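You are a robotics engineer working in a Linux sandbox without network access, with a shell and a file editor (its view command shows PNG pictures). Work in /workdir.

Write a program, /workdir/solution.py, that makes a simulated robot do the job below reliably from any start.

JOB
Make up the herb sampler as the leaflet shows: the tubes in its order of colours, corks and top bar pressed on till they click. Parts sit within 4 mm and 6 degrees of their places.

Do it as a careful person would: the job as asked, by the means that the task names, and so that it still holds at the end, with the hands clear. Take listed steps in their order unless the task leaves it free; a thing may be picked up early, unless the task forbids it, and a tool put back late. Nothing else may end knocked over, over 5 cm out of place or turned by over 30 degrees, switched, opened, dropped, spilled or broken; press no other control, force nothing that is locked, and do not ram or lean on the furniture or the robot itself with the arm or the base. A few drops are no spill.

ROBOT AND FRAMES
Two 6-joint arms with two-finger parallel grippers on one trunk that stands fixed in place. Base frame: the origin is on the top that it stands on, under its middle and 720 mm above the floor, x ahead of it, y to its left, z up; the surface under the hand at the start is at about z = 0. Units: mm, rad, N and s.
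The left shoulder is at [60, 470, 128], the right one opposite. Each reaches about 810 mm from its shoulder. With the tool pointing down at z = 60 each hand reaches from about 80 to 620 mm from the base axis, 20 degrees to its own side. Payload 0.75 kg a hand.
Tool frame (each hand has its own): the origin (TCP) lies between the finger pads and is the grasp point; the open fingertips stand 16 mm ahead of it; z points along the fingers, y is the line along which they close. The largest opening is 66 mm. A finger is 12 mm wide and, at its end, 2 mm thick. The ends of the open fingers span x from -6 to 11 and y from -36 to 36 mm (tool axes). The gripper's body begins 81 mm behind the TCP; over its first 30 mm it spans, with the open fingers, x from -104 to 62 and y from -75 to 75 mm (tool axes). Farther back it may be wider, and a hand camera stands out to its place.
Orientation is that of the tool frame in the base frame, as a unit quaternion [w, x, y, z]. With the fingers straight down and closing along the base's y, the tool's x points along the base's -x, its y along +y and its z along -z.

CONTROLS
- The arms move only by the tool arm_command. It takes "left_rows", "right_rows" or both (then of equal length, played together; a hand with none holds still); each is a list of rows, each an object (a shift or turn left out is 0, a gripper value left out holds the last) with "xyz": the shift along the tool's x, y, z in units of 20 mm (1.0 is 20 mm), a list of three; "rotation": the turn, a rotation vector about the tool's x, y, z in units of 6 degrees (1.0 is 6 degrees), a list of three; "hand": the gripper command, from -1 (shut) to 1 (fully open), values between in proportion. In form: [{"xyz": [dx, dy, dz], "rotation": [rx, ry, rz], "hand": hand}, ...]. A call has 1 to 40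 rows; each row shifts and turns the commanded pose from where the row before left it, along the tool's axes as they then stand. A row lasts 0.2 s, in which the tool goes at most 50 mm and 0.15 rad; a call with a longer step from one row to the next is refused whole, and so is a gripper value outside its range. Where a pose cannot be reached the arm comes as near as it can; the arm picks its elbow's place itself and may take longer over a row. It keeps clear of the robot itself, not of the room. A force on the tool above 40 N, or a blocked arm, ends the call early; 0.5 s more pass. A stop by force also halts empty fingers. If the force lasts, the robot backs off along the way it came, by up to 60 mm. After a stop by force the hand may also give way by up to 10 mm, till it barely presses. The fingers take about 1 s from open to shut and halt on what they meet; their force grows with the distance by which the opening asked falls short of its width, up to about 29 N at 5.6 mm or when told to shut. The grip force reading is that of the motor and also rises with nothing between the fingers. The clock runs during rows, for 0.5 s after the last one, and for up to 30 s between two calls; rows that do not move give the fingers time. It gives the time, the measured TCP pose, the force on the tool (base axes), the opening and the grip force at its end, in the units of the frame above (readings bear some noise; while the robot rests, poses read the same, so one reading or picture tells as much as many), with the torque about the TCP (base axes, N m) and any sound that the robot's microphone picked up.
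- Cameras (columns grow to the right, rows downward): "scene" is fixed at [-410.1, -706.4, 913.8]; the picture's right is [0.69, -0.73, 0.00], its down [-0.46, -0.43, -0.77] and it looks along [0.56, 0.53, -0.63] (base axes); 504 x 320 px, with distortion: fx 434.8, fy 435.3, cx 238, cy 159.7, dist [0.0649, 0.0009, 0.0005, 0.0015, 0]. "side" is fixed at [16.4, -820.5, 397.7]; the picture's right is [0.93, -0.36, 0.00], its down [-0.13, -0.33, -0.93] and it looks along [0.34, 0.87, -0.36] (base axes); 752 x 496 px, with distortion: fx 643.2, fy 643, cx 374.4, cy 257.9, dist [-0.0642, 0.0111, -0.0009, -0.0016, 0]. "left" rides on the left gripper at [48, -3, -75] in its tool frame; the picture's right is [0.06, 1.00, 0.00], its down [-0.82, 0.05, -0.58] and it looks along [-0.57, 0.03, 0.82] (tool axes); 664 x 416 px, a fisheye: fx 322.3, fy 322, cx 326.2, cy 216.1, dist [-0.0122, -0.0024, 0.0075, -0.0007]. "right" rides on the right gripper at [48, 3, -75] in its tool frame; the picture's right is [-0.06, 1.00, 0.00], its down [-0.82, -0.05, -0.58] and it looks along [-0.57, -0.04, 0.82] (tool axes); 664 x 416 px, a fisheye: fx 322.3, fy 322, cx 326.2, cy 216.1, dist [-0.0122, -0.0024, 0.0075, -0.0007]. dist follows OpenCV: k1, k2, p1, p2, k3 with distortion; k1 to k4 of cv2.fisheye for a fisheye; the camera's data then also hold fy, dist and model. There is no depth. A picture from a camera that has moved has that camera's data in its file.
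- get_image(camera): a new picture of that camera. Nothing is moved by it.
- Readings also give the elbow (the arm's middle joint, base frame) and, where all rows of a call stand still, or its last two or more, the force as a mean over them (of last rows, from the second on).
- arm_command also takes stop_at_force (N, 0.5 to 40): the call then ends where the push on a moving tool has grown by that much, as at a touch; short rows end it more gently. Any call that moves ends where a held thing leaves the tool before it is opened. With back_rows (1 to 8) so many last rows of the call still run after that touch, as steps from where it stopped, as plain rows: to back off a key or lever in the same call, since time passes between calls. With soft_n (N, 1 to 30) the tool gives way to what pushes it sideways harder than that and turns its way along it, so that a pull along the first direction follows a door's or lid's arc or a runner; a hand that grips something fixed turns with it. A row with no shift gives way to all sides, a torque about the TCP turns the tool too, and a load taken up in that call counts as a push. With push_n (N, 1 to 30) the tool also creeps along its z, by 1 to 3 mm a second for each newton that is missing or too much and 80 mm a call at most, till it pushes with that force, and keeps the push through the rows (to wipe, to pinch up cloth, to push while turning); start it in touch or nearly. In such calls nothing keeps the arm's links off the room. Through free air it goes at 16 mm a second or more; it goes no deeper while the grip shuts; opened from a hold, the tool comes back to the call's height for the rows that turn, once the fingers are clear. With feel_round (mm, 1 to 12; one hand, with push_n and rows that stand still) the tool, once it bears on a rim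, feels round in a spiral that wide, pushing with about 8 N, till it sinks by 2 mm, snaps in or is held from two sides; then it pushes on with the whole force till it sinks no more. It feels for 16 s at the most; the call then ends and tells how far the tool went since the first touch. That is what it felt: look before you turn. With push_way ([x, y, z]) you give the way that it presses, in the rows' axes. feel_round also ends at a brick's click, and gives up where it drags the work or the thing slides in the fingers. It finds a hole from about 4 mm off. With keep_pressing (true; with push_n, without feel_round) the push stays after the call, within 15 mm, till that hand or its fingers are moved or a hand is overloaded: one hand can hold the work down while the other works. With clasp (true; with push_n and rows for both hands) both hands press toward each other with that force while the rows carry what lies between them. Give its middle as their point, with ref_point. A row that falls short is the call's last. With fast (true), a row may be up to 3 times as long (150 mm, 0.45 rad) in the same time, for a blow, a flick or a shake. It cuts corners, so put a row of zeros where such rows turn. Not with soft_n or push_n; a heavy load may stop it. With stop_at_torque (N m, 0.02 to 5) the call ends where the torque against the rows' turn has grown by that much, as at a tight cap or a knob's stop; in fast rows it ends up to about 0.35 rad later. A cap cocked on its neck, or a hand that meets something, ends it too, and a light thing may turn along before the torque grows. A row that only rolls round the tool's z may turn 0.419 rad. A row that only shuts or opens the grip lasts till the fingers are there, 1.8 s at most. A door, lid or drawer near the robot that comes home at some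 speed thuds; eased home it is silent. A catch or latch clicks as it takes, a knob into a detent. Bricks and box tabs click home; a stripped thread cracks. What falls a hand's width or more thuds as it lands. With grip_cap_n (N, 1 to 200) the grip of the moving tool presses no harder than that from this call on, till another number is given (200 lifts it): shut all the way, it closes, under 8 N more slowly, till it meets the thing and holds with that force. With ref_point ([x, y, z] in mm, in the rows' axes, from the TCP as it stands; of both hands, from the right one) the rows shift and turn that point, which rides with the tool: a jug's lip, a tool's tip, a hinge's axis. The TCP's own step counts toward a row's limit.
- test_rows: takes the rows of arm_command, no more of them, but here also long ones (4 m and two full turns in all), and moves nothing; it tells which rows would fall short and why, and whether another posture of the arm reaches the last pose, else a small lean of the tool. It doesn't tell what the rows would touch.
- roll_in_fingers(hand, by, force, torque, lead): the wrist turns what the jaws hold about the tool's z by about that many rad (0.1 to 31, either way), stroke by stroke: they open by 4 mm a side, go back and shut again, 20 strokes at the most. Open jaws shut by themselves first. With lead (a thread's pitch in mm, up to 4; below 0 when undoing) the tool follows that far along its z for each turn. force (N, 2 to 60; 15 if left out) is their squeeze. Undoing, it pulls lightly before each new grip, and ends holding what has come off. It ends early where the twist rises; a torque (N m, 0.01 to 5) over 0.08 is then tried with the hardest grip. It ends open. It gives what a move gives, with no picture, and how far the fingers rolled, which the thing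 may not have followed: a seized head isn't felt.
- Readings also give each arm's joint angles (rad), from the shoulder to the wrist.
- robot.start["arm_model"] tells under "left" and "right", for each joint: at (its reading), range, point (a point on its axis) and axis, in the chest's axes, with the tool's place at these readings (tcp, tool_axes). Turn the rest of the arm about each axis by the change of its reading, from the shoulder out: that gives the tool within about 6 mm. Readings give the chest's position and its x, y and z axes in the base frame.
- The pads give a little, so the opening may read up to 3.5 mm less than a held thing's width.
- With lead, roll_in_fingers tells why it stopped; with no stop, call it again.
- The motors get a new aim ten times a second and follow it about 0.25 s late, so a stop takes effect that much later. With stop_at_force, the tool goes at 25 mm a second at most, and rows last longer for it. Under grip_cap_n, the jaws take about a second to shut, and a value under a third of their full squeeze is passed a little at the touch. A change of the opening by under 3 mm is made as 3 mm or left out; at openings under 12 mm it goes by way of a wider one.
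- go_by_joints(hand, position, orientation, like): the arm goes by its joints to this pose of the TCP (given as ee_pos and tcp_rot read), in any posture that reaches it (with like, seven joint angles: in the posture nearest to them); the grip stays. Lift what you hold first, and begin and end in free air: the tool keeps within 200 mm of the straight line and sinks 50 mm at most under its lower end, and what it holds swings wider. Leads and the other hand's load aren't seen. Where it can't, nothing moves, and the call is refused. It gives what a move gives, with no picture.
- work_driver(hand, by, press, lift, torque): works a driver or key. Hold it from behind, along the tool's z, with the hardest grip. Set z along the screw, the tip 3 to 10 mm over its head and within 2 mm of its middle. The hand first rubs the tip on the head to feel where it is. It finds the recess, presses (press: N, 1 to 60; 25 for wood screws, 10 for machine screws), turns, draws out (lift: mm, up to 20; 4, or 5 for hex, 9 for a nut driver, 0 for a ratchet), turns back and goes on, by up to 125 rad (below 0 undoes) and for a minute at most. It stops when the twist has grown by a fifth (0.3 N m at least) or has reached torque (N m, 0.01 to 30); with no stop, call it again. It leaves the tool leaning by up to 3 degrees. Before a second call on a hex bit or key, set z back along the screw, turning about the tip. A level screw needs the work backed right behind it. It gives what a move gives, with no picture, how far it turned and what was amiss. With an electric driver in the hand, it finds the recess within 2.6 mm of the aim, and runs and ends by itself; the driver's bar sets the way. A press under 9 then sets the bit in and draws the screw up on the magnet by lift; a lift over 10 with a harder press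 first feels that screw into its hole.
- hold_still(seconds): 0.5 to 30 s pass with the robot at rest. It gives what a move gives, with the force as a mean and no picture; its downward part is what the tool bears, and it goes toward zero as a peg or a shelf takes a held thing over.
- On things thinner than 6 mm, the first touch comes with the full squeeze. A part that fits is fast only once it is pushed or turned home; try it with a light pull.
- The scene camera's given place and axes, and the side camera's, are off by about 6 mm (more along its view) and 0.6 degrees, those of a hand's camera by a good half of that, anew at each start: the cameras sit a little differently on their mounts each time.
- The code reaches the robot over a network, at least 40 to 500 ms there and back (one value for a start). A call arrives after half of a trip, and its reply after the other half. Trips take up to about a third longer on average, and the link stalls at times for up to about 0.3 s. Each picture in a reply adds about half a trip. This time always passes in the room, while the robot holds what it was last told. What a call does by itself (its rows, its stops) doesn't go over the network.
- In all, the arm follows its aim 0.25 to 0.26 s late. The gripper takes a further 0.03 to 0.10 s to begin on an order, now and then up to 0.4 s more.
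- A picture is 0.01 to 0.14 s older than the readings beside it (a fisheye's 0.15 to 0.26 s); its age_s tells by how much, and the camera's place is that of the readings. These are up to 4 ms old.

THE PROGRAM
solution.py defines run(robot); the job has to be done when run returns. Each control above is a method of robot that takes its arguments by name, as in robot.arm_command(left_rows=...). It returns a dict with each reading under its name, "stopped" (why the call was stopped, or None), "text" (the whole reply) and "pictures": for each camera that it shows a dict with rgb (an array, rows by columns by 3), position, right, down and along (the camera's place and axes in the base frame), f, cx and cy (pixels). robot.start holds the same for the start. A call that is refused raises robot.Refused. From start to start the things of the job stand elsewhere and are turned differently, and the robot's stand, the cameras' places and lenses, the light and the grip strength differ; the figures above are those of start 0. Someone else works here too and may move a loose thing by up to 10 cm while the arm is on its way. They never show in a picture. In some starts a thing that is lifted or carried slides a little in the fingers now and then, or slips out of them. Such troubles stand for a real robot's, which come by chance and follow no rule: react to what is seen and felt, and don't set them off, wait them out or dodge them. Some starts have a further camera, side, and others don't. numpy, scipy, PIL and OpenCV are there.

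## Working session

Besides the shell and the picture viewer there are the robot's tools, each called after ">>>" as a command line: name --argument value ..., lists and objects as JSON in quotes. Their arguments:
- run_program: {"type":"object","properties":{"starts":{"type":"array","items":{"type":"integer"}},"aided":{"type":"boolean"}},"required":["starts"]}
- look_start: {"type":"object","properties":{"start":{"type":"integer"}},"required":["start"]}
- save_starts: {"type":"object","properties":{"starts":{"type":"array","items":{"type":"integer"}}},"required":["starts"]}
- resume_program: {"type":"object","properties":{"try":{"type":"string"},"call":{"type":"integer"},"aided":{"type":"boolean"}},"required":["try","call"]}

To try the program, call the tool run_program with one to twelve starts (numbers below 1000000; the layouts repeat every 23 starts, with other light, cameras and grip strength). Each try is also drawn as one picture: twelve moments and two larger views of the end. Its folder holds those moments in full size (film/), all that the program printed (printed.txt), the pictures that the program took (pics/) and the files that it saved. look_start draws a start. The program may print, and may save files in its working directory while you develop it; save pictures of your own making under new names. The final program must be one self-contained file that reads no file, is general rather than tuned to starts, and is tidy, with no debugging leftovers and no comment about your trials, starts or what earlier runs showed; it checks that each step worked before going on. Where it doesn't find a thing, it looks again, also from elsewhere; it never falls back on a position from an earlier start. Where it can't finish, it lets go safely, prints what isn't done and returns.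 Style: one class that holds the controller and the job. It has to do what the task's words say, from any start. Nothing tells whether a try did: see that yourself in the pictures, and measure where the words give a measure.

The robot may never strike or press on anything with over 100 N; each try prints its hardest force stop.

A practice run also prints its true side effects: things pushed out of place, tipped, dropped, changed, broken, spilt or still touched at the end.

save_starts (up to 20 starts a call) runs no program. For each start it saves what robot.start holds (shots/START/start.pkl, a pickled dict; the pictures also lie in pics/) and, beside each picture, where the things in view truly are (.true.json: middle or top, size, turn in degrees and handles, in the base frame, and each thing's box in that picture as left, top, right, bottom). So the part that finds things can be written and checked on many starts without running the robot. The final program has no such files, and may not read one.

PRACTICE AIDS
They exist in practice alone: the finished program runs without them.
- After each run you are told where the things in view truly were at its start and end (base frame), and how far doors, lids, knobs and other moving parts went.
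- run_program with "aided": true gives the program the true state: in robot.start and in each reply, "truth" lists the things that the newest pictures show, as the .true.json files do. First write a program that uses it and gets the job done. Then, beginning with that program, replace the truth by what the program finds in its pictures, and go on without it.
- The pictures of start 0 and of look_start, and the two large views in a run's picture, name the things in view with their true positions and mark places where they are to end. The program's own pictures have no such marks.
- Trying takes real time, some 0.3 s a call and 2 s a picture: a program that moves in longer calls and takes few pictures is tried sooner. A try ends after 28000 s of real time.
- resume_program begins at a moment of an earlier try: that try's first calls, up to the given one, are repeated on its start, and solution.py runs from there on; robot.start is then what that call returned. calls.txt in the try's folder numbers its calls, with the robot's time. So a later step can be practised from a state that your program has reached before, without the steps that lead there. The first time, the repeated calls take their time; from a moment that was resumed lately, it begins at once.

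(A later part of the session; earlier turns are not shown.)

```bash
cd /workdir/dev; cat src/d_ctrl.py src/e_see.py
```

```text
class HerbSampler:
    """The controller of both arms, what they have seen, and the job."""

    def __init__(self, robot):
        self.robot = robot
        self.reading = robot.start
        self.left, self.right = self.make_arm("left", 1, 0), self.make_arm("right", -1, 12)
        # Per arm six joint offsets and six of the camera's mount; then the stand's x, y and yaw.
        self.state = np.zeros(27)
        self.state[[2, 14, 26]] = 0.014, 0.014, np.pi / 2
        per_arm = [0.012, 0.008, 0.01, 0.025, 0.025, 0.05, 3, 3, 5, 0.005, 0.005, 0.005]
        self.doubt = spread(*per_arm, *per_arm, 100, 100, 1)
        self.random = np.random.default_rng(0)
        self.parts, self.places, self.fixtures, self.span, self.plate, self.lost = [], [], {}, (0, 0), 0, None
        self.clicked, self.stand_lost, self.stand_sure, self.recent, self.setbacks = False, True, False, None, 0
        self.margin = BODY_MARGIN

    # ------------------------------------------------------------ moving

    def make_arm(self, name, side, first):
        start = self.robot.start
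        model, chest = start["arm_model"][name], np.array(start["chest position"], float)
        axes = Rotation.from_matrix(np.transpose(model["tool_axes"])).as_matrix()
        arm = SimpleNamespace(
            name=name, side=side, offsets=slice(first, first + 6),
            mounting=slice(first + 6, first + 12), at=np.array(model["at"])[JOINTS],
            limits=np.array(model["range"])[JOINTS].T, axes=unit(np.array(model["axis"])[JOINTS]),
            points=np.array(model["point"])[JOINTS] + chest,
            tool=make_pose(chest + model["tcp"], axes), trim=np.zeros((2, 6)),
            mount=None, grey=None, load=None)
        arm.wrist, arm.limits[1, 2] = apply(inverse(arm.tool), arm.points[4]), ELBOW_FOLD
        arm.aim = self.read_pose(arm)
        return arm

    def call(self, control, **arguments):
        """Uses one of the robot's controls, listens for a click and minds what the hands hold."""
        try:
            self.reading = control(**arguments)
        except self.robot.Refused as refusal:
            raise NoWay(f"the robot refuses: {refusal}") from refusal
        self.clicked |= "snap" in self.reading["text"]
        for arm in (self.left, self.right) if self.reading.get("stopped") else ():
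            arm.aim = self.read_pose(arm)
        for arm in (self.left, self.right):
            if arm.load and self.opening(arm) < arm.load.width - 7:
                name, arm.load, self.lost = arm.load.kind.name, None, self.pose(arm)[:3, 3]
                raise Trouble(f"the {name} has slipped out of the fingers")
        if self.reading.get("stopped"):
            raise Trouble(self.reading["stopped"])

    def read_pose(self, arm):
        w, *xyz = self.reading[arm.name + "_tcp_rot"]
        return make_pose(self.reading[arm.name + "_ee_pos"], Rotation.from_quat([*xyz, w]).as_matrix())

    def opening(self, arm):
        return self.reading[arm.name + "_opening"]

    def joints(self, arm):
        """The true joint angles: those of the read pose plus the calibrated offsets."""
        coarse = np.array(self.reading[arm.name + "_joint angles"])[JOINTS]
        fine = solve_joints(arm, self.read_pose(arm), coarse)
        return (coarse if fine is None else fine) + self.state[arm.offsets]

    def pose(self, arm):
        return forward(arm, self.joints(arm))[0]

    def anchor(self, arm):
        """Makes the arm's aim known again, by ordering it to where it is."""
        here = self.read_pose(arm)
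        middle, _ = friction_band(arm, here)
        aim = forward(arm, self.joints(arm) - self.state[arm.offsets] + middle)[0]
        *xyz, w = Rotation.from_matrix(aim[:3, :3]).as_quat()
        believed, arm.aim = arm.aim, aim
        try:
            self.call(self.robot.go_by_joints, hand=arm.name, position=aim[:3, 3].tolist(),
                      orientation=[float(v) for v in (w, *xyz)], like=self.reading[arm.name + "_joint angles"])
        except NoWay:
            arm.aim = believed

    def send(self, arm, aims, opening=None):
        """Plays a chain of aims as rows."""
        rows = []
        for aim in aims:
            step = gap(aim, arm.aim)
            parts = int(max(np.linalg.norm(step[:3]) / 49, np.linalg.norm(step[3:]) / 0.149)) + 1
            for _ in range(parts):
                local = step.reshape(2, 3) @ arm.aim[:3, :3] / parts
                rows.append({"xyz": (local[0] / 20).tolist(),
                             "rotation": (np.degrees(local[1]) / 6).tolist()})
                arm.aim = nudge(arm.aim, step / parts)
        if opening is not None:
            rows[0]["hand"] = 2 * opening / FULL_OPENING - 1
        for first in range(0, len(rows), 40):
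            self.call(self.robot.arm_command, **{arm.name + "_rows": rows[first:first + 40]})

    def move(self, arm, *goals, speed=32.0, opening=None, free=True):
        """Goes through the goals in straight lines, each joint's aim led across its friction band."""
        first = self.joints(arm)
        poses = [pose for leg in zip((self.pose(arm), *goals), goals) for pose in trace(arm, *leg, speed)]
        angles = follow(arm, poses, first)
        if angles is None:
            raise NoWay(f"the {arm.name} arm does not reach {goals[-1][:3, 3].round()}")
        aims, way, turning_point = [], np.zeros(6), first
        for pose, q in zip(poses, angles):
            way = np.where(abs(q - turning_point) > 6e-4, np.sign(q - turning_point), way)
            turning_point = np.where(way * (q - turning_point) > 0, q, turning_point)
            middle, half = friction_band(arm, pose)
            lead = way * half + np.where(way > 0, arm.trim[1], np.where(way < 0, arm.trim[0], 0))
            aims.append(forward(arm, q - self.state[arm.offsets] + middle + lead)[0])
        rest = forward(arm, q - self.state[arm.offsets] + middle + arm.trim.mean(0))[0]
        self.send(arm, aims + [aims[-1], rest], opening)
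        if free:
            miss = np.clip(q - self.joints(arm), -0.006, 0.006)
            arm.trim = np.clip(arm.trim + 0.3 * miss * [way < 0, way > 0], -0.012, 0.012)

    def aimed(self, arm):
        """The joint angles to which the motors are pulling."""
        return solve_joints(arm, arm.aim, self.joints(arm)) + self.state[arm.offsets]

    def lead(self, arm, *angles):
        """Aims the motors at each set of joint angles in turn, and waits for the last."""
        aims = [forward(arm, q - self.state[arm.offsets])[0] for q in angles]
        self.send(arm, aims + aims[-1:])

    def miss(self, arm, point, goal):
        """What a point of the tool lacks of where the goal pose has it, in x, y, z, and the tool in yaw."""
        here = self.pose(arm)
        return np.r_[apply(goal, point) - apply(here, point), gap(goal, here)[5]]

    def fine_step(self, arm, point, change):
        """The turns of the shoulder and the light wrist joints that make this change of x, y, z and yaw."""
        here, jacobian = forward(arm, self.joints(arm))
        link, step = lever(here[:3, 3], apply(here, point)) @ jacobian, np.zeros(6)
        step[FINE_JOINTS] = np.linalg.solve(link[[0, 1, 2, 5]][:, FINE_JOINTS], change)
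        return step

    def ease(self, arm, point, goal):
        """Takes a point of the tool a short way. Friction holds the waist and elbow, so it does not wander."""
        miss, (middle, half) = self.miss(arm, point, goal), friction_band(arm, goal)
        miss[2] *= abs(miss[2]) > 1.0
        rest, down = self.joints(arm) + middle + arm.trim.mean(0), -np.sign(miss[2])
        aim = np.clip(self.aimed(arm), rest - half - SURPLUS, rest + half + SURPLUS)
        aim[1] += down * max(0, half[1] - down * (aim - rest)[1])
        rows = int(np.linalg.norm(miss) / 2) + 2
        self.lead(arm, *np.linspace(aim, aim + self.fine_step(arm, point, miss), rows)[1:])

    def settle(self, arm, point, goal, within):
        for _ in range(6):
            miss = self.miss(arm, point, goal)
            if np.hypot(*miss[:2]) < within and abs(miss[2]) < 2 and abs(miss[3]) < within / 100:
                return
            self.ease(arm, point, goal)

    def wring(self, arm, point, angle):
        """Twists the tool to and fro about the upright through a point of it, and keeps pushing as it did."""
        aim, step = self.aimed(arm), self.fine_step(arm, point, (0, 0, 0, angle))
        self.lead(arm, *(aim + part * step for part in (1, 0, -1, 0) * 2))

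    def set_opening(self, arm, opening):
        self.send(arm, [arm.aim], opening)

    def lower(self, arm, most):
        """Sinks until something bears the hand up, by `most` at the most."""
        goal = self.pose(arm)
        for _ in range(int(most / 6)):
            goal = shifted(goal, -6 * UP)
            self.move(arm, goal, speed=4, free=False)
            if self.pose(arm)[2, 3] - goal[2, 3] > 4.5:
                return

    def press(self, arm, point, floor):
        """Bears straight down with a point of the tool, harder and harder, until it clicks or passes `floor`.

        Each soft joint is led as far as the force bends it, and the shoulder across its friction too.
        """
        here, jacobian = forward(arm, self.joints(arm))
        give = -(lever(here[:3, 3], apply(here, point)) @ jacobian)[2] / STIFFNESS
        middle, half = friction_band(arm, here)
        free, drift = self.aimed(arm), np.zeros(4)
        for force in PRESSES:
            free += self.fine_step(arm, point, drift * (1, 1, 0, 0))
            free[1] = (self.joints(arm) + middle + half + arm.trim[1])[1]
            self.lead(arm, *np.linspace(self.aimed(arm), free + force * give, 4)[1:])
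            drift = self.miss(arm, point, here)
            if self.clicked or np.hypot(*drift[:2]) > 6 or apply(self.pose(arm), point)[2] < floor:
                break
        free[1] -= 2 * half[1]
        self.lead(arm, *np.linspace(free + force * give, free, 4))

    # ------------------------------------------------------------ seeing

    def mount(self, arm):
        step = self.state[arm.mounting].reshape(2, 3) @ arm.mount[:3, :3].T
        return nudge(arm.mount, step.ravel())

    def look(self, arm):
        """A picture from the arm's camera, taken at rest."""
        self.call(self.robot.hold_still, seconds=0.5)
        picture = self.robot.get_image(camera=arm.name)["pictures"][arm.name]
        if arm.mount is None:
            axes = Rotation.from_matrix(np.c_[picture["right"], picture["down"], picture["along"]])
            arm.mount = inverse(self.read_pose(arm)) @ make_pose(picture["position"], axes.as_matrix())
        return self.make_view(arm, picture)

    def make_view(self, arm, picture):
        lens = SimpleNamespace(centre=np.array([picture["cx"], picture["cy"]]),
                               focal=np.array([picture["f"], picture["fy"]]),
                               bend=np.r_[picture["dist"][3::-1], 1.0])
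        rgb = np.asarray(picture["rgb"], np.float32)
        view = SimpleNamespace(arm=arm, lens=lens, q=self.joints(arm) - self.state[arm.offsets],
                               opening=self.opening(arm), rgb=rgb)
        view.smooth = cv2.GaussianBlur(np.sqrt(rgb / 255), (0, 0), 0.7)
        view.grain = max(0.008, 3.0 * float(np.median(abs(np.diff(view.smooth, axis=1)))))
        self.place(view)
        self.mask_fingers(view)
        self.balance(view)
        return view

    def balance(self, view):
        """Adds hue, saturation and lightness, measured against the grey of the table."""
        arm, soft = view.arm, cv2.GaussianBlur(view.rgb, (0, 0), 1.0) + 6
        spots = np.log(soft[::3, ::3][view.clear[::3, ::3] > 0])
        spots = spots[spots.sum(1) > np.percentile(spots.sum(1), 30)]
        casts, grey = spots - spots.mean(1, keepdims=True), np.full(3, 5.0) if arm.grey is None else arm.grey
        for radius in (0.25, 0.16, 0.08, 0.05) if arm.grey is None else (0.07, 0.05):
            near = spots[np.linalg.norm(casts - (grey - grey.mean()), axis=1) < radius]
            grey = np.median(near, axis=0) if len(near) > 200 else grey
        arm.grey = grey if arm.grey is None else arm.grey
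        red, green, blue = (soft / np.exp(grey)).astype(np.float32).transpose(2, 0, 1)
        view.light = np.maximum(np.maximum(red, green), blue)
        view.colour = np.dstack([red - (green + blue) / 2, 0.866 * (green - blue)]) / view.light[..., None]
        view.hue = np.degrees(np.arctan2(view.colour[..., 1], view.colour[..., 0]))
        view.saturation, view.glare = np.linalg.norm(view.colour, axis=2), soft[..., 0] > 250

    def place(self, view):
        """Sets where the picture was taken from, by the present calibration."""
        view.tool, view.jacobian = forward(view.arm, view.q + self.state[view.arm.offsets])
        view.pose = view.tool @ self.mount(view.arm)

    def mask_fingers(self, view):
        height, width = view.rgb.shape[:2]
        rows, columns = np.mgrid[:height, :width]
        clear = np.hypot(columns - view.lens.centre[0], rows - view.lens.centre[1]) < 1.02 * view.lens.focal[0]
        clear = clear.astype(np.float32)
        for side in (1, -1):
            corners = (FINGER_BORDER + (0, view.opening / 2, 0)) * (1, side, 1)
            points = np.vstack([line(a, b, 8)[:, :3] for a, b in zip(corners, corners[1:])])
            pixels = pixels_of(view, apply(view.tool, points))
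            pixels = np.vstack([pixels, (pixels[-1, 0], 2 * height), (pixels[0, 0], 2 * height)])
            cv2.fillPoly(clear, [pixels.round().astype(np.int32)], 0)
        clear[[0, -1]] = clear[:, [0, -1]] = 0
        view.clear = cv2.erode(clear, np.ones((7, 7), np.uint8))

    def learn(self, view, guess, found, link, extra):
        """Updates the calibration from a fit whose step from `guess` is link @ state + noise."""
        prior = link @ self.doubt @ link.T + extra
        gain = self.doubt @ link.T @ np.linalg.inv(prior)
        self.state = self.state + gain @ gap(found.pose, guess)
        self.place(view)
        return self.doubt - gain @ (prior - found.doubt) @ gain.T

    def link(self, view, guess, rides=False):
        """How a thing at `guess` would seem to move for an error in each calibrated value."""
        link = np.zeros((6, len(self.state)))
        link[:, view.arm.mounting] = -lever(view.pose[:3, 3], guess[:3, 3]) @ np.kron(np.eye(2), view.pose[:3, :3])
        if not rides:
            link[:, view.arm.offsets] = -lever(view.tool[:3, 3], guess[:3, 3]) @ view.jacobian
        return link

    def calibrate_mount(self, views):
        """Finds how the camera sits on the hand, from the fingers, which stand out in a blend of pictures."""
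        view = SimpleNamespace(**vars(views[-1]))
        view.smooth, view.clear = np.mean([each.smooth for each in views], axis=0), np.ones_like(view.clear)
        self.place(view)
        outline = finger_outline(view.opening)
        points, _, normals = in_picture(view, view.tool, outline)
        shifts = np.mgrid[-9:10, -9:10, -16:17:1.5].reshape(3, -1).T
        pixels, grey = project(view.lens, points - shifts[:, None]), view.smooth.sum(2)
        contrast = sample(grey, pixels - 3 * normals) - sample(grey, pixels + 3 * normals)
        shift = shifts[np.clip(contrast, -0.4, 0.4).sum(1).argmax()]
        link, extra = self.link(view, view.tool, rides=True), spread(0.3, 0.1, 0.3, 0.002, 0.002, 0.002)
        found = fit(view, lambda eye: outline, view.tool, link @ self.doubt @ link.T + extra,
                    (4, 3, 2), start=shifted(view.tool, -view.pose[:3, :3] @ shift), noise=0.5)
        if found.share > 0.8:
            self.doubt = self.learn(view, view.tool, found, link, extra)
            for each in views:
                self.place(each)
                self.mask_fingers(each)
        return found.share > 0.8

    def stand(self):
        """The stand's pose; its x points to the robot's left."""
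        return level_pose(*self.state[24:26], 0, self.state[26])

    def rods(self):
        """What may hide parts of the stand: the things in it, and those in the hands."""
        things = [(arm.load.kind, self.pose(arm) @ arm.load.held) for arm in (self.left, self.right) if arm.load]
        return [(*apply(pose, kind.balls[[0, -1], :3] * (1, 0, 1)), kind.shadow) for kind, pose in things + self.fitted()]

    def fitted(self):
        """Kind and pose of each part that has been put in its place."""
        return [(place.kind, self.stand() @ place.seat) for place in self.places if place.filled]

    def expect_stand(self, view):
        """How errors in the calibrated values would seem to move the stand, and the covariance of that."""
        self.place(view)
        link = self.link(view, self.stand())
        link[[0, 1, 5], 24:] = np.eye(3)
        return link, link @ self.doubt @ link.T + STAND_PLAY

    def track_stand(self, view, tries=3, start=None):
        """Fits the stand near where it is believed to be and learns from it; the fit, or None."""
        self.doubt[24:, 24:] += spread(0.3, 0.3, 0.001)
        before, rods = self.state.copy(), self.rods()
        for final in (False, True):
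            guess, (link, prior) = self.stand(), self.expect_stand(view)
            found = fit(view, stand_outline, guess, prior, (4, 3, 2), rods, start, noise=1.5)
            for attempt in range(0 if final else tries):
                if found.share > 0.8:
                    break
                step = (attempt > 0) * self.random.normal(size=6) * (6, 6, 5, 0.03, 0.03, 0.02)
                other = fit(view, stand_outline, guess, prior, (14, 10, 7, 4, 3, 2), rods, nudge(guess, step), noise=1.5)
                found = other if other.hits > found.hits else found
            expected = np.linalg.norm(gap(found.pose, guess) * [1, 1, 1, 150, 150, 150]) < 4
            if found.share < 0.62 or found.hits < (15 if expected and not final else 40):
                self.state = before
                self.place(view)
                return None
            seen = inverse(view.pose) @ found.pose
            doubt = self.learn(view, guess, found, link, STAND_PLAY)
            start = view.pose @ seen
            if final or expected:
                self.doubt = doubt
                return found

    def teak(self, view):
        """+1 where the picture shows the colour of teak, -1 where it does not, 0 where hidden."""
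        teak = (view.hue > 13) & (view.hue < 33 + 12 * view.glare) & (view.saturation > 0.28) & (view.light > 0.4)
        return (2 * teak.astype(np.float32) - 1) * view.clear

    def free_stand(self, pose):
        """Takes the stand to be somewhere about this pose, whatever was known of it."""
        self.state[24:] = *pose[:2, 3], self.state[26] + wrapped(2 * (heading(pose[:3, 0]) - self.state[26])) / 2
        self.doubt[24:], self.doubt[:, 24:] = 0, 0
        self.doubt[24:, 24:] = spread(30, 30, 0.2)

    def find_stand(self, view):
        """Searches the whole picture for the stand, which may have been moved; the fit, or None."""
        self.place(view)
        points, pixels = top_view(view, STAND_TOP, *TABLE, 4)
        (length, width), rim = STAND_HALF, 14
        patches = [(0, 0, length + rim, width + rim, -0.7), (0, 0, length, width, 1), (0, 0, 120, 10, 0)]
        score, index, yaw = best_placing(sample(self.teak(view), pixels), patches, np.radians(np.arange(0, 180, 3)), 4)
        before = self.state.copy(), self.doubt.copy()
        for near in [level_pose(*points[index][:2], 0, yaw)] * int(score > 0.25) + [self.stand()]:
            self.free_stand(near)
            found = self.track_stand(view, 25)
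            seen = inverse(view.pose) @ self.stand()
            self.state, self.doubt = (part.copy() for part in before)
            _, prior = self.expect_stand(view)
            if found and found.share > 0.7 and found.hits > 70:
                step = gap(view.pose @ seen, self.stand())
                if step @ np.linalg.solve(prior, step) > 30:
                    self.free_stand(view.pose @ seen)
                return self.track_stand(view, 0, view.pose @ seen)
        return None
```

```bash
cd /workdir/dev; cat src/f_find.py src/g_plan.py
```

```text
    # ------------------------------------------------------------ finding the loose parts

    def search(self, view, shape, guess, prior, tries, rods=(), enough=0.85):
        """The best of several fits that start at random within the prior."""
        best = fit(view, shape, guess, prior, (5, 3, 2), rods)
        for step in self.random.multivariate_normal(np.zeros(6), prior, tries):
            if best.share > enough:
                break
            other = fit(view, shape, guess, prior, (9, 6, 4, 3, 2), rods, nudge(guess, 0.7 * step))
            best = other if other.hits > best.hits else best
        return best

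    def off_the_stand(self, view):
        """1 where the picture shows neither the fingers nor the stand and what it holds."""
        free = view.clear.copy()
        for pose, half, rounding in self.stand_solids():
            corners = np.mgrid[-1:2:2, -1:2:2, -1:2:2].reshape(3, -1).T * (half + (rounding + 2, rounding + 2, 1))
            for piece in np.linspace(-0.8, 0.8, 5):
                points = corners * (0.2, 1, 1) + (piece * corners[-1, 0], 0, 0)
                pixels = np.clip(pixels_of(view, apply(pose, points)), -2000, 2000).astype(np.int32)
                cv2.fillConvexPoly(free, cv2.convexHull(pixels), 0)
        return free

    def stand_solids(self):
        stand = self.stand()
        solids = [(stand @ level_pose(0, 0, STAND_TOP / 2), np.r_[STAND_HALF, STAND_TOP / 2], 0.0)]
        solids += [(stand @ level_pose(x, 0, PEG_TOP / 2), PEG_TOP / 2 * UP, POST_RADIUS) for x in (-POST_X, POST_X)]
        return solids + [solid_of(*part) for part in self.fitted()]

    def sleeve_colour(self, view, feet, axis=UP, across=(-8, 0, 8), heights=(49, 64, 79)):
        """The colours on the near side of the sleeves of tubes with their feet at these points."""
        side = unit(np.cross(axis, view.pose[:3, 3] - feet))
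        near = np.cross(side, axis)
        spots = [feet + z * axis + y * side + np.sqrt(max(0, SLEEVE_RADIUS ** 2 - y * y)) * near
                 for z in heights for y in across]
        return np.array([sample(view.colour * view.free[..., None], pixels_of(view, spot)) for spot in spots])

    def tube_colour(self, view, pose):
        colours = self.sleeve_colour(view, pose[None, :3, 3], pose[:3, 2])[:, 0]
        return np.median(colours[colours.any(1)], axis=0) if colours.any() else np.zeros(2)

    def find_tubes(self, view):
        """The upright tubes that this picture shows outside the stand."""
        view.free = self.off_the_stand(view)
        feet = top_view(view, TRAY_FLOOR, *TABLE, 3)[0]
        inside = self.sleeve_colour(view, feet)
        hue = unit(inside.mean(0))
        around = self.sleeve_colour(view, feet, across=(-18, 18), heights=(64,))
        herb = sample(view.colour, pixels_of(view, feet + HERB_TOP * UP))
        score = np.sort((inside * hue).sum(-1), 0)[2:7].mean(0)
        score = np.minimum(score, 0.6 * score + (herb * hue).sum(-1)) - np.maximum((around * hue).sum(-1), 0).mean(0)
        score *= np.linalg.norm(feet - view.pose[:3, 3], axis=2) < 480
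        tubes = []
        for index in peaks(cv2.GaussianBlur(score, (0, 0), 0.8), 7, 0.1, 16):
            found = self.search(view, tube_outline, make_pose(feet[index]),
                                spread(5, 5, 4, 0.01, 0.01, 0.001), 8, self.rods())
            colour = self.tube_colour(view, found.pose)
            if found.share > 0.74 and found.hits > 30 and np.linalg.norm(colour) > 0.18:
                tubes.append(SimpleNamespace(kind=TUBE, colour=colour, **vars(found)))
        for place in self.places:
            if place.kind is TUBE and not place.filled and not self.candidates(place):
                tubes += self.find_stray(view, place.colour)
        return tubes

    def showing(self, view, colour, width=16):
        """How strongly each pixel shows a colour, give or take so many degrees of hue."""
        off = np.degrees(wrapped(np.radians(view.hue) - heading(colour)))
        return (np.clip(view.saturation, 0, 0.6) * np.exp(-(off / width) ** 4)).astype(np.float32)

    def find_stray(self, view, colour):
        """The tube of this colour, if the picture shows it, however it has come to rest."""
        sleeve, herb = (cv2.GaussianBlur(np.minimum(4 * self.showing(view, colour, width), 1) * view.clear, (0, 0), 1)
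                        for width in (16, 50))

        def agreement(poses):
            feet, axes = np.transpose([pose[:3, [3, 2]] for pose in poses], (2, 0, 1))
            side, score = unit(np.cross(axes, view.pose[:3, 3] - feet)), 0
            for weight, shows, heights, across in ((0.6, sleeve, (49, 64, 79), (-8, 0, 8)),
                                                   (0.4, herb, (10, 22, 34, 90), (-6, 6)),
                                                   (-0.5, sleeve, (28, 49, 79), (-18, 18)),
                                                   (-0.3, herb, (-16, 114), (-5, 5))):
                spots = np.array([feet + z * axes + y * side for z, y in product(heights, across)])
                score += weight * sample(shows, pixels_of(view, spots)).mean(0)
            score -= 0.08 * np.array([leaning(pose) for pose in poses])
            return score * (np.linalg.norm(feet - view.pose[:3, 3], axis=1) < 500)

        rests, poses, fits = [resting(TUBE, UP, *rest) for rest in TUBE_RESTS], [], []
        for index, z in product(peaks(cv2.GaussianBlur(sleeve, (0, 0), 7), 31, 0.4, 12), (20, 35, 50, 65, 80)):
            points = np.array([apply(rest, z * UP) for rest in rests])
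            poses += map(shifted, rests, on_level(view, index[::-1], points[:, 2]) - points)
        for index in np.argsort(-agreement(poses))[:24] if poses else ():
            guess = poses[index]
            sink, tip, least = (7, 0.12, 0.72) if leaning(guess) else (3, 0.02, 0.5)
            prior = play(guess, make_pose(middle_of(TUBE, guess)), 7, 7, sink, tip, tip, 0.1)
            found = self.search(view, tube_outline, guess, prior, 8, self.rods())
            found.score = agreement([found.pose])[0]
            fits += [found] if found.score > least and found.share > 0.82 and found.hits > 40 else []
        best = sorted(fits, key=lambda found: -found.score - found.share)[:1]
        return [SimpleNamespace(kind=TUBE, colour=colour, **vars(found)) for found in best]

    def cork_colour(self, view):
        """+1 where the picture shows the colour of cork, -1 where it does not, 0 where hidden."""
        pale = (abs(view.hue - 40) < 12) & (view.saturation > 0.2) & (view.saturation < 0.6) & (view.light > 0.5)
        glaring = view.glare & (abs(view.hue - 50) < 20) & (view.saturation > 0.06)
        return (2 * (pale | glaring).astype(np.float32) - 1) * self.off_the_stand(view)

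    def fit_cork(self, view, spot, doubt):
        """Tries every way in which a cork can rest near `spot`, and returns the best fit."""
        def best_of(tilts, tip):
            fits = []
            for tilt in tilts:
                lying = 0 < tilt < 3
                for toward in np.radians(np.arange(0, 360, 20) if lying else np.zeros(5)):
                    guess = resting(CORK, spot, TRAY_FLOOR / 2, tilt, toward)
                    prior = play(guess, make_pose(middle_of(CORK, guess)), doubt, doubt, 4, tip, tip, 0.3 * lying + 0.001)
                    start = shifted(guess, self.random.normal(size=3) * (0 if lying else 2))
                    fits.append(fit(view, cork_outline, guess, prior, (7, 5, 3, 2), self.rods(), start))
            return max(fits, key=merit)

        level = best_of(CORK_TILTS, 0.03)
        propped = best_of(CORK_PROPPED, 0.1) if 0.45 < level.share < 0.82 else level
        return propped if propped.share > max(0.85, level.share + 0.1) and propped.hits > 1.1 * level.hits else level

    def find_corks(self, view):
        """The corks that this picture shows outside the stand."""
        points, pixels = top_view(view, 15, *TABLE, 2)
        radius = np.hypot(*np.mgrid[-12:13, -12:13]) * 2
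        disc, rim = radius < 9.5, abs(radius - 22) < 2
        score = cv2.filter2D(sample(self.cork_colour(view), pixels), -1, disc / disc.sum() - rim / rim.sum())
        corks = []
        score *= np.linalg.norm(points - view.pose[:3, 3], axis=2) < 420
        score *= distance_to(points + 25 * UP, [*self.fixtures.values()]) > 10
        for index in peaks(cv2.GaussianBlur(score, (0, 0), 1.5), 11, 1.1, 10):
            found = self.fit_cork(view, points[index], 3)
            if found.share > 0.76 and found.hits > 30:
                corks.append(SimpleNamespace(kind=CORK, **vars(found)))
        return corks

    def find_bars(self, view):
        """The top bar, if this picture shows it on the table."""
        points, pixels = top_view(view, BAR_HEIGHT, *TABLE, 3)
        (length, width), rim = BAR_HALF, 18
        patches = [(0, 0, length + 24, width + rim, -0.8), (0, 0, length + 3, width + 7, 0), (0, 0, length, width - 3, 1)]
        score, index, yaw = best_placing(sample(self.teak(view) * self.off_the_stand(view), pixels), patches,
                                         np.radians(np.arange(0, 180, 2)), 3)
        found = self.search(view, bar_outline, level_pose(*points[index][:2], 0, yaw),
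                            spread(8, 8, 1, 0.004, 0.004, 0.04), 15, self.rods())
        return [SimpleNamespace(kind=BAR, **vars(found))] if score > 0.7 and found.share > 0.75 and found.hits > 50 else []

    def plate_side(self, view):
        """+1 or -1 for the side, along the stand's y, that bears the label plate; 0 if that is unclear."""
        side = np.sign(apply(inverse(self.stand()), view.pose[:3, 3])[1])
        face = apply(self.stand(), [(x, side * STAND_HALF[1], z) for x in range(-90, 91, 6) for z in (17, 21, 25)])
        pixels, outward = pixels_of(view, face), side * self.stand()[:3, 1]
        seen = (sample(view.clear, pixels) > 0.9) & (unit(view.pose[:3, 3] - face) @ outward > 0.25)
        teak = np.mean(sample(self.teak(view), pixels[seen])) if seen.sum() > 40 else 0
        return -side * np.sign(teak) * (abs(teak) > 0.4)

    def read_leaflet(self, view, tubes):
        """The tubes in the order of the leaflet's finished picture, from its left; None if unseen."""
        maps, spots, free = [], [], self.off_the_stand(view)
        for tube in tubes:
            shows = cv2.GaussianBlur(self.showing(view, tube.colour) * free, (0, 0), 2.0)
            maps.append(cv2.dilate(shows, np.ones((3, 3))))
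            spots += [index[::-1] for index in peaks(cv2.GaussianBlur(shows, (0, 0), 2.5), 11, 0.12, 25)]
        best, order = 0.24, None
        for ends in product(*(on_level(view, np.reshape(spots, (-1, 2)), z) for z in LEAFLET_ROW[:, 2])):
            if 70 < np.linalg.norm(ends[0] - ends[1]) < 105 and unit(ends[0] - ends[1])[1] > 0.7:
                row = pixels_of(view, np.linspace(*ends, 6))
                table = np.transpose([sample(shows, row) for shows in maps])
                match = linear_sum_assignment(np.log(table + 0.01), maximize=True)
                score = (table[match].min() + table[match].mean()) / 2
                if table[match].min() > 0.12 and score > best:
                    best, order, found = score, [tubes[k] for k in match[1]], np.array(ends)
        if order:
            axes = turn((heading(found[0] - found[1]) - heading(LEAFLET_ROW[0] - LEAFLET_ROW[1])) * UP)
            sheet = make_pose((found - LEAFLET_ROW @ axes.T).mean(0), axes @ turn((0, -LEAFLET_SLOPE, 0)))
            half = np.array([LEAFLET_LENGTH / 2, LEAFLET_WIDTH / 2, 30])
            self.fixtures["leaflet"] = sheet @ make_pose(half * (1, 0, -1)), half, 0.0
        return order

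    def note_block(self, tubes):
        """The tubes stand in a block, along its length."""
        feet = np.array([tube.pose[:2, 3] for tube in tubes])
        yaw = heading(np.linalg.svd(feet - feet.mean(0))[2][0])
        self.fixtures["block"] = level_pose(*feet.mean(0), BLOCK_HALF[2], yaw), BLOCK_HALF, 0.0

    def note(self, view, kind):
        """Adds the parts of this kind that the picture shows to those known."""
        finder = self.find_tubes if kind is TUBE else self.find_corks if kind is CORK else self.find_bars
        for part in sorted(finder(view), key=lambda part: part.share):
            same = [known for known in self.loose(kind) if kind is BAR
                    or np.linalg.norm(middle_of(kind, known.pose) - middle_of(kind, part.pose)) < 22
                    or kind is TUBE and hue_gap(known.colour, part.colour) < 0.14]
            self.forget(*same)
            self.parts.append(part)
            across = apply(part.pose, kind.balls[:, :3])[:, 1]
            self.span = min(self.span[0], across.min() - 40), max(self.span[1], across.max() + 40)

    def loose(self, kind):
        return [part for part in self.parts if part.kind is kind]

    def forget(self, *parts):
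        self.parts = [known for known in self.parts if all(known is not part for part in parts)]

    def locate(self, view, part):
        """Measures a part anew from close by; False if it is not there."""
        kind, middle = part.kind, middle_of(part.kind, part.pose)
        slide = 2.5 if lean_of(view.tool) > 0.5 else 5
        tip, yaw = (0.012, 0.001) if self.long_way(part) is None else (0.012, 0.04) if kind is BAR else (slide ** 2 / 600, slide / 35)
        tip *= 2.5 if kind is TUBE and leaning(part.pose) else 1
        prior = play(part.pose, make_pose(middle), slide, slide, 0.8 * slide, tip, tip, yaw)
        found = self.search(view, kind.outline, part.pose, prior, 30, self.rods())
        if kind is CORK and found.share < 0.85 and slide > 3:
            found = max(found, self.fit_cork(view, middle, slide), key=merit)
        if found.share < 0.7 or found.hits < 25:
            return False
        part.pose = found.pose
        return True

    def measure(self, view, place):
        """The pose of the part that the picture shows in a place of the stand, or None."""
        kind, seat, view.free = place.kind, self.stand() @ place.seat, view.clear
        for slide, tip, tries in ((1.5, 0.025, 15), (4, 0.25 if kind is CORK else 0.08, 40)):
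            found = self.search(view, kind.outline, seat, spread(slide, slide, slide + 1.5, tip, tip, 0.01), tries)
            near = np.linalg.norm(middle_of(kind, found.pose) - middle_of(kind, seat)) < 15
            if near and found.share > (0.81 if kind is CORK else 0.73) and found.hits > 28:
                if kind is not TUBE or self.belongs(self.tube_colour(view, found.pose)) is place:
                    return found.pose
        return None

    def belongs(self, colour):
        """The place for a tube of this colour; None for a colour that is too faint."""
        places = [place for place in self.places if place.kind is TUBE and np.linalg.norm(colour) > 0.18]
        return min(places, key=lambda place: hue_gap(colour, place.colour), default=None)

    def check_load(self, view, arm):
        """Measures how a part sits in the arm's fingers; False if it is not seen there.

        The other hand's camera is only trusted with what the holding hand's own sees badly. A tilted
        cork has much the outline of a straight one, so that is only considered after a setback.
        """
        part, tool, best = arm.load, self.pose(arm), None
        guess, pads = tool @ part.held, tool @ make_pose(PAD)
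        side, yaw = (0.6, 0.015) if view.arm is arm else (0.15, 0.0005)
        changes = [(1.5, 0.03, 0.0), (6, 0.035, 0.58)] + [(6, 0.15, 0.75)] * (part.kind is not CORK or self.setbacks > 0)
        for slide, swing, least in changes:
            prior = play(guess, pads, slide, side, 1.3 * slide, 0.015, swing, yaw)
            found = self.search(view, part.kind.outline, guess, prior, int(4 * slide), enough=0.75)
            best = found if best is None or found.hits > 1.25 * best.hits and found.share > least else best
            if best.share > 0.78:
                break
        if best.share > 0.55:
            part.held = inverse(tool) @ best.pose
        return best.share > 0.55
    # ------------------------------------------------------------ planning

    def other(self, arm):
        return self.right if arm is self.left else self.left

    def solids(self, without=None):
        """All that stands on the table, and the clutter that there may be beyond the outermost parts."""
        solids = [(level_pose(*POLE[0], 0), 900 * UP, POLE[1]), *self.fixtures.values(), *self.stand_solids()]
        solids += [(level_pose(400, y + side * 500, 0), np.array([500, 500, CLUTTER_HEIGHT]), 0.0)
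                   for y, side in zip(self.span, (-1, 1))]
        return solids + [solid_of(part.kind, part.pose) for part in self.parts if part is not without]

    def route(self, arm, start, goal, balls, solids, thorough=False):
        """The corners of the shortest of some ways over and in front of things that keeps clear; or None."""
        ends, front = np.array([start[:3, 3], goal[:3, 3]]), self.stand()[:3, 1]
        tight = room([start, goal], balls, solids, BODY_MARGIN) - 1.5

        def clear(corners, margin):
            poses = np.array([pose for leg in zip(corners, corners[1:]) for pose in trace(arm, *leg, 9, False)])
            need = np.minimum(margin, (tight + 0.1 * np.linalg.norm(poses[:, None, :3, 3] - ends, axis=2)).min(1))
            return (room(poses, balls, solids, BODY_MARGIN) > need).all() and follow(arm, poses, reserve=0.25)

        def ways_out(pose, margin, chance):
            home = unit((arm.points[1] - pose[:3, 3]) * (1, 1, 0))
            ways = [[pose] + [shifted(pose, up * UP)] * (up > 0) + [shifted(pose, up * UP + out)] * int(out.any())
                    for up, out in product((0, 40, 90, 140), (0 * front, 70 * front, 130 * front, 90 * home + 30 * UP))]
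            for way in self.random.choice(len(ways), chance):
                step = self.random.normal((0, 0, 60, 0, 0, 0), (70, 70, 50, 0.3, 0.3, 0.6))
                corners = ways[way][:self.random.integers(1, 3)]
                ways.append(corners + [nudge(corners[-1], step)])
            return [way for way in ways if len(way) == 1 or clear(way, margin)]

        def length(pair):
            way = pair[0] + pair[1][::-1]
            return sum(np.linalg.norm(gap(*leg)[:3]) + 25 for leg in zip(way, way[1:]))

        if clear([start, goal], 15):
            return [goal]
        for margin, chance in ((15, 0), (10, 0), (6, 0), (6, 150))[:4 if thorough else 3]:
            for out, into in sorted(product(ways_out(start, margin, chance), ways_out(goal, margin, chance)), key=length)[:600]:
                if clear([out[-1], into[-1]], margin):
                    return out[1:] + into[::-1]
        return None

    def travel(self, arm, goal, opening=None):
        """Goes to a pose without touching anything, with the hand or with what it holds."""
        balls, load = hand_balls(max(self.opening(arm), opening or 0)), arm.load
        if load:
            balls = np.vstack([balls, np.c_[apply(load.held, load.kind.balls[:, :3]), load.kind.balls[:, 3]]])
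        beside, its_load = self.pose(self.other(arm)), self.other(arm).load
        solids = self.solids() + [(beside @ make_pose((-20, 0, -115)), np.array([85, 76, 130]), 0.0)]
        solids += [solid_of(its_load.kind, beside @ its_load.held)] if its_load else []
        here, aside = self.pose(arm), shifted(lookout(arm, PARKING), 20 * UP)
        for thorough, stops in product((False, True), ([goal], [aside, goal])):
            if room(stops, balls, solids, 0).min() > 1 and follow(arm, [goal], reserve=0.25):
                legs = [self.route(arm, *leg, balls, solids, thorough) for leg in zip([here, aside], stops)]
                if all(legs):
                    return self.move(arm, *chain(*legs), opening=opening)
        raise NoWay(f"the {arm.name} arm finds no free way to {goal[:3, 3].round()}")

    def choose(self, arm, tools, opening, solids, rise, steepest, leeway=0):
        """Cost and index of the best tool pose that can be reached, left along the tool and risen from.

        With a leeway of 1 it goes a little further than a plan may. After setbacks chance has a say,
        so that the same thing is not tried again and again.
        """
        chains = [[tool, backed(tool, 25), backed(tool, 50), shifted(tool, rise * UP)] for tool in tools]
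        fair = [k for k, tool in enumerate(tools) if abs(lean_of(tool)) < steepest + 0.08 * leeway
                and abs(twist(arm, tool)) < 1.9 + 0.15 * leeway
                and max(stretch(arm, pose) for pose in chains[k]) < WRIST_REACH - 10 + 6 * leeway]
        spaces = room([chains[k] for k in fair], hand_balls(opening), solids, self.margin).min(1) if fair else ()
        options = []
        for k, space in zip(fair, spaces):
            cost = ((lean_of(tools[k]) - 0.2) / 0.25) ** 2 + (twist(arm, tools[k]) / 0.8) ** 2
            cost += 60 * abs(tools[k][2, 1]) + max(0, 12 - space) ** 2 / 6 + max(0, stretch(arm, chains[k][-1]) - 550) / 20
            options += [(cost + self.random.uniform(0, 2 * self.setbacks), k)] if space > 2.5 - 1.5 * leeway else []
        for cost, k in sorted(options):
            if follow(arm, chains[k], reserve=0.35 - 0.05 * leeway):
                return cost, k
        return None

    def grip(self, part, facing, lean, roll=0.0):
        """The tool pose that takes hold of a part, and how the part then sits in the tool."""
        point, axes = apply(part.pose, part.kind.grip * UP), tool_axes(facing, lean)
        point -= (point - middle_of(part.kind, part.pose)) @ axes[:, 1] * axes[:, 1]
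        tips = hand_balls(0)[:2]
        floor = TRAY_FLOOR if part.kind is CORK and tilt_of(part.pose) < 2.6 else 2.0
        point[2] = max(point[2], floor - ((tips[:, :3] - PAD) @ axes[2] - tips[:, 3]).min() + 14 * abs(roll))
        held = inverse(make_pose(point - axes @ PAD, axes)) @ part.pose
        if part.kind is not BAR:
            held = held @ level_pose(0, 0, 0, heading(held[1, :3]) - np.pi / 2)
        axes = tool_axes(facing, lean, roll)
        return make_pose(point - axes @ PAD, axes), held

    def long_way(self, part):
        """The heading across which a part has to be gripped; None if any will do."""
        axis = part.pose[:3, 0 if part.kind is BAR else 2]
        return heading(axis) if abs(axis[2]) < 0.98 else None

    def plan(self, part, targets, rise, steepest, without):
        """The best arm and grip with which to take a part to one of the target poses, or None."""
        plans, solids, kind, along = [], self.solids(without), part.kind, self.long_way(part)
        for arm, lean in product((self.left, self.right), LEANS):
            ahead = heading(part.pose[:3, 3] - arm.points[1])
            ways_round = (0, 180, 90, 270) if kind is CORK else (0, 180)
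            groups = [ahead + np.radians(np.arange(-90, 91, 15))] if along is None else along + np.radians(ways_round)[:, None]
            for facings in groups:
                ways = list(product(facings, [lean], [0.0] if along is None else ROLLS))
                tools, helds = zip(*(self.grip(part, *way) for way in ways))
                end = self.choose(arm, [target @ inverse(helds[0]) for target in targets],
                                  kind.width + LET_GO, solids, rise, steepest)
                start = end and self.choose(arm, tools, kind.width + TAKE, solids, LIFT, STEEPEST)
                if start:
                    way = ways[start[1]]
                    plans.append(SimpleNamespace(cost=start[0] + end[0], arm=arm, way=way, stops=(
                        backed(tools[start[1]], 50), shifted(targets[end[1]] @ inverse(helds[0]), rise * UP))))
        for plan in sorted(plans, key=lambda plan: plan.cost)[:4]:
            if all(self.route(plan.arm, lookout(plan.arm, PARKING), stop, hand_balls(kind.width), solids) for stop in plan.stops):
                return plan
        return None

    def free_spots(self, without=None):
        """Places on the table with room around them, those near the robot and between the arms first."""
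        grid = np.mgrid[170:396:15, -330:331:30, 10:11].reshape(3, -1).T.astype(float)
        grid = grid[(distance_to(grid, self.solids(without)) > 48) & ((grid[:, 0] < 300) | (abs(grid[:, 1]) < 100))]
        ranks = np.linalg.norm(grid - (220, -20, 0), axis=1) + 300 * (grid[:, 0] > 250)
        spots = []
        for spot in grid[np.argsort(ranks + self.random.uniform(0, 30 * self.setbacks, len(grid)))]:
            spots += [spot] if all(np.linalg.norm(spot - taken) > 55 for taken in spots) else []
        return spots

    def plan_stopover(self, part, targets):
        """A plan to set a tube or cork down so that it can go on from there, and the poses to set it in.

        It is stood up, best where the hand for its place can get it. Failing that, it is first laid
        the handy way round.
        """
        def plan_from(pose, *ends):
            return self.plan(SimpleNamespace(kind=kind, pose=pose), *ends, without=part)

        kind, upright, spots, options = part.kind, tilt_of(part.pose) < 0.5, self.free_spots(part), []
        stands = [spins(resting(kind, spot, 0)) for spot in spots]
        for standing in stands:
            plan = self.plan(part, standing, LIFT, STEEPEST, part)
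            then = plan and plan_from(standing[0], targets, kind.rise, kind.steepest)
            if then or plan and not (upright and self.margin):
                options.append((plan.cost + (then.cost if then else 25), plan, standing))
            if then and options[-1][0] < 12:
                break
        for spot in spots[:0 if options or upright else 10]:
            for toward in np.radians(np.arange(0, 360, 45)):
                lying = spins(resting(kind, spot, 0, kind.lies, toward))
                if distance_to(apply(lying[0], kind.balls[:, :3]), self.solids(part)).min() > 35:
                    plan = self.plan(part, lying, LIFT, STEEPEST, part)
                    then = plan and plan_from(lying[0], list(chain(*stands[:8])), LIFT, STEEPEST)
                    options += [(plan.cost + then.cost, plan, lying)] if then else []
            if len(options) > 3:
                break
        return min(options, key=lambda option: option[0], default=(0, None, None))[1:]
```

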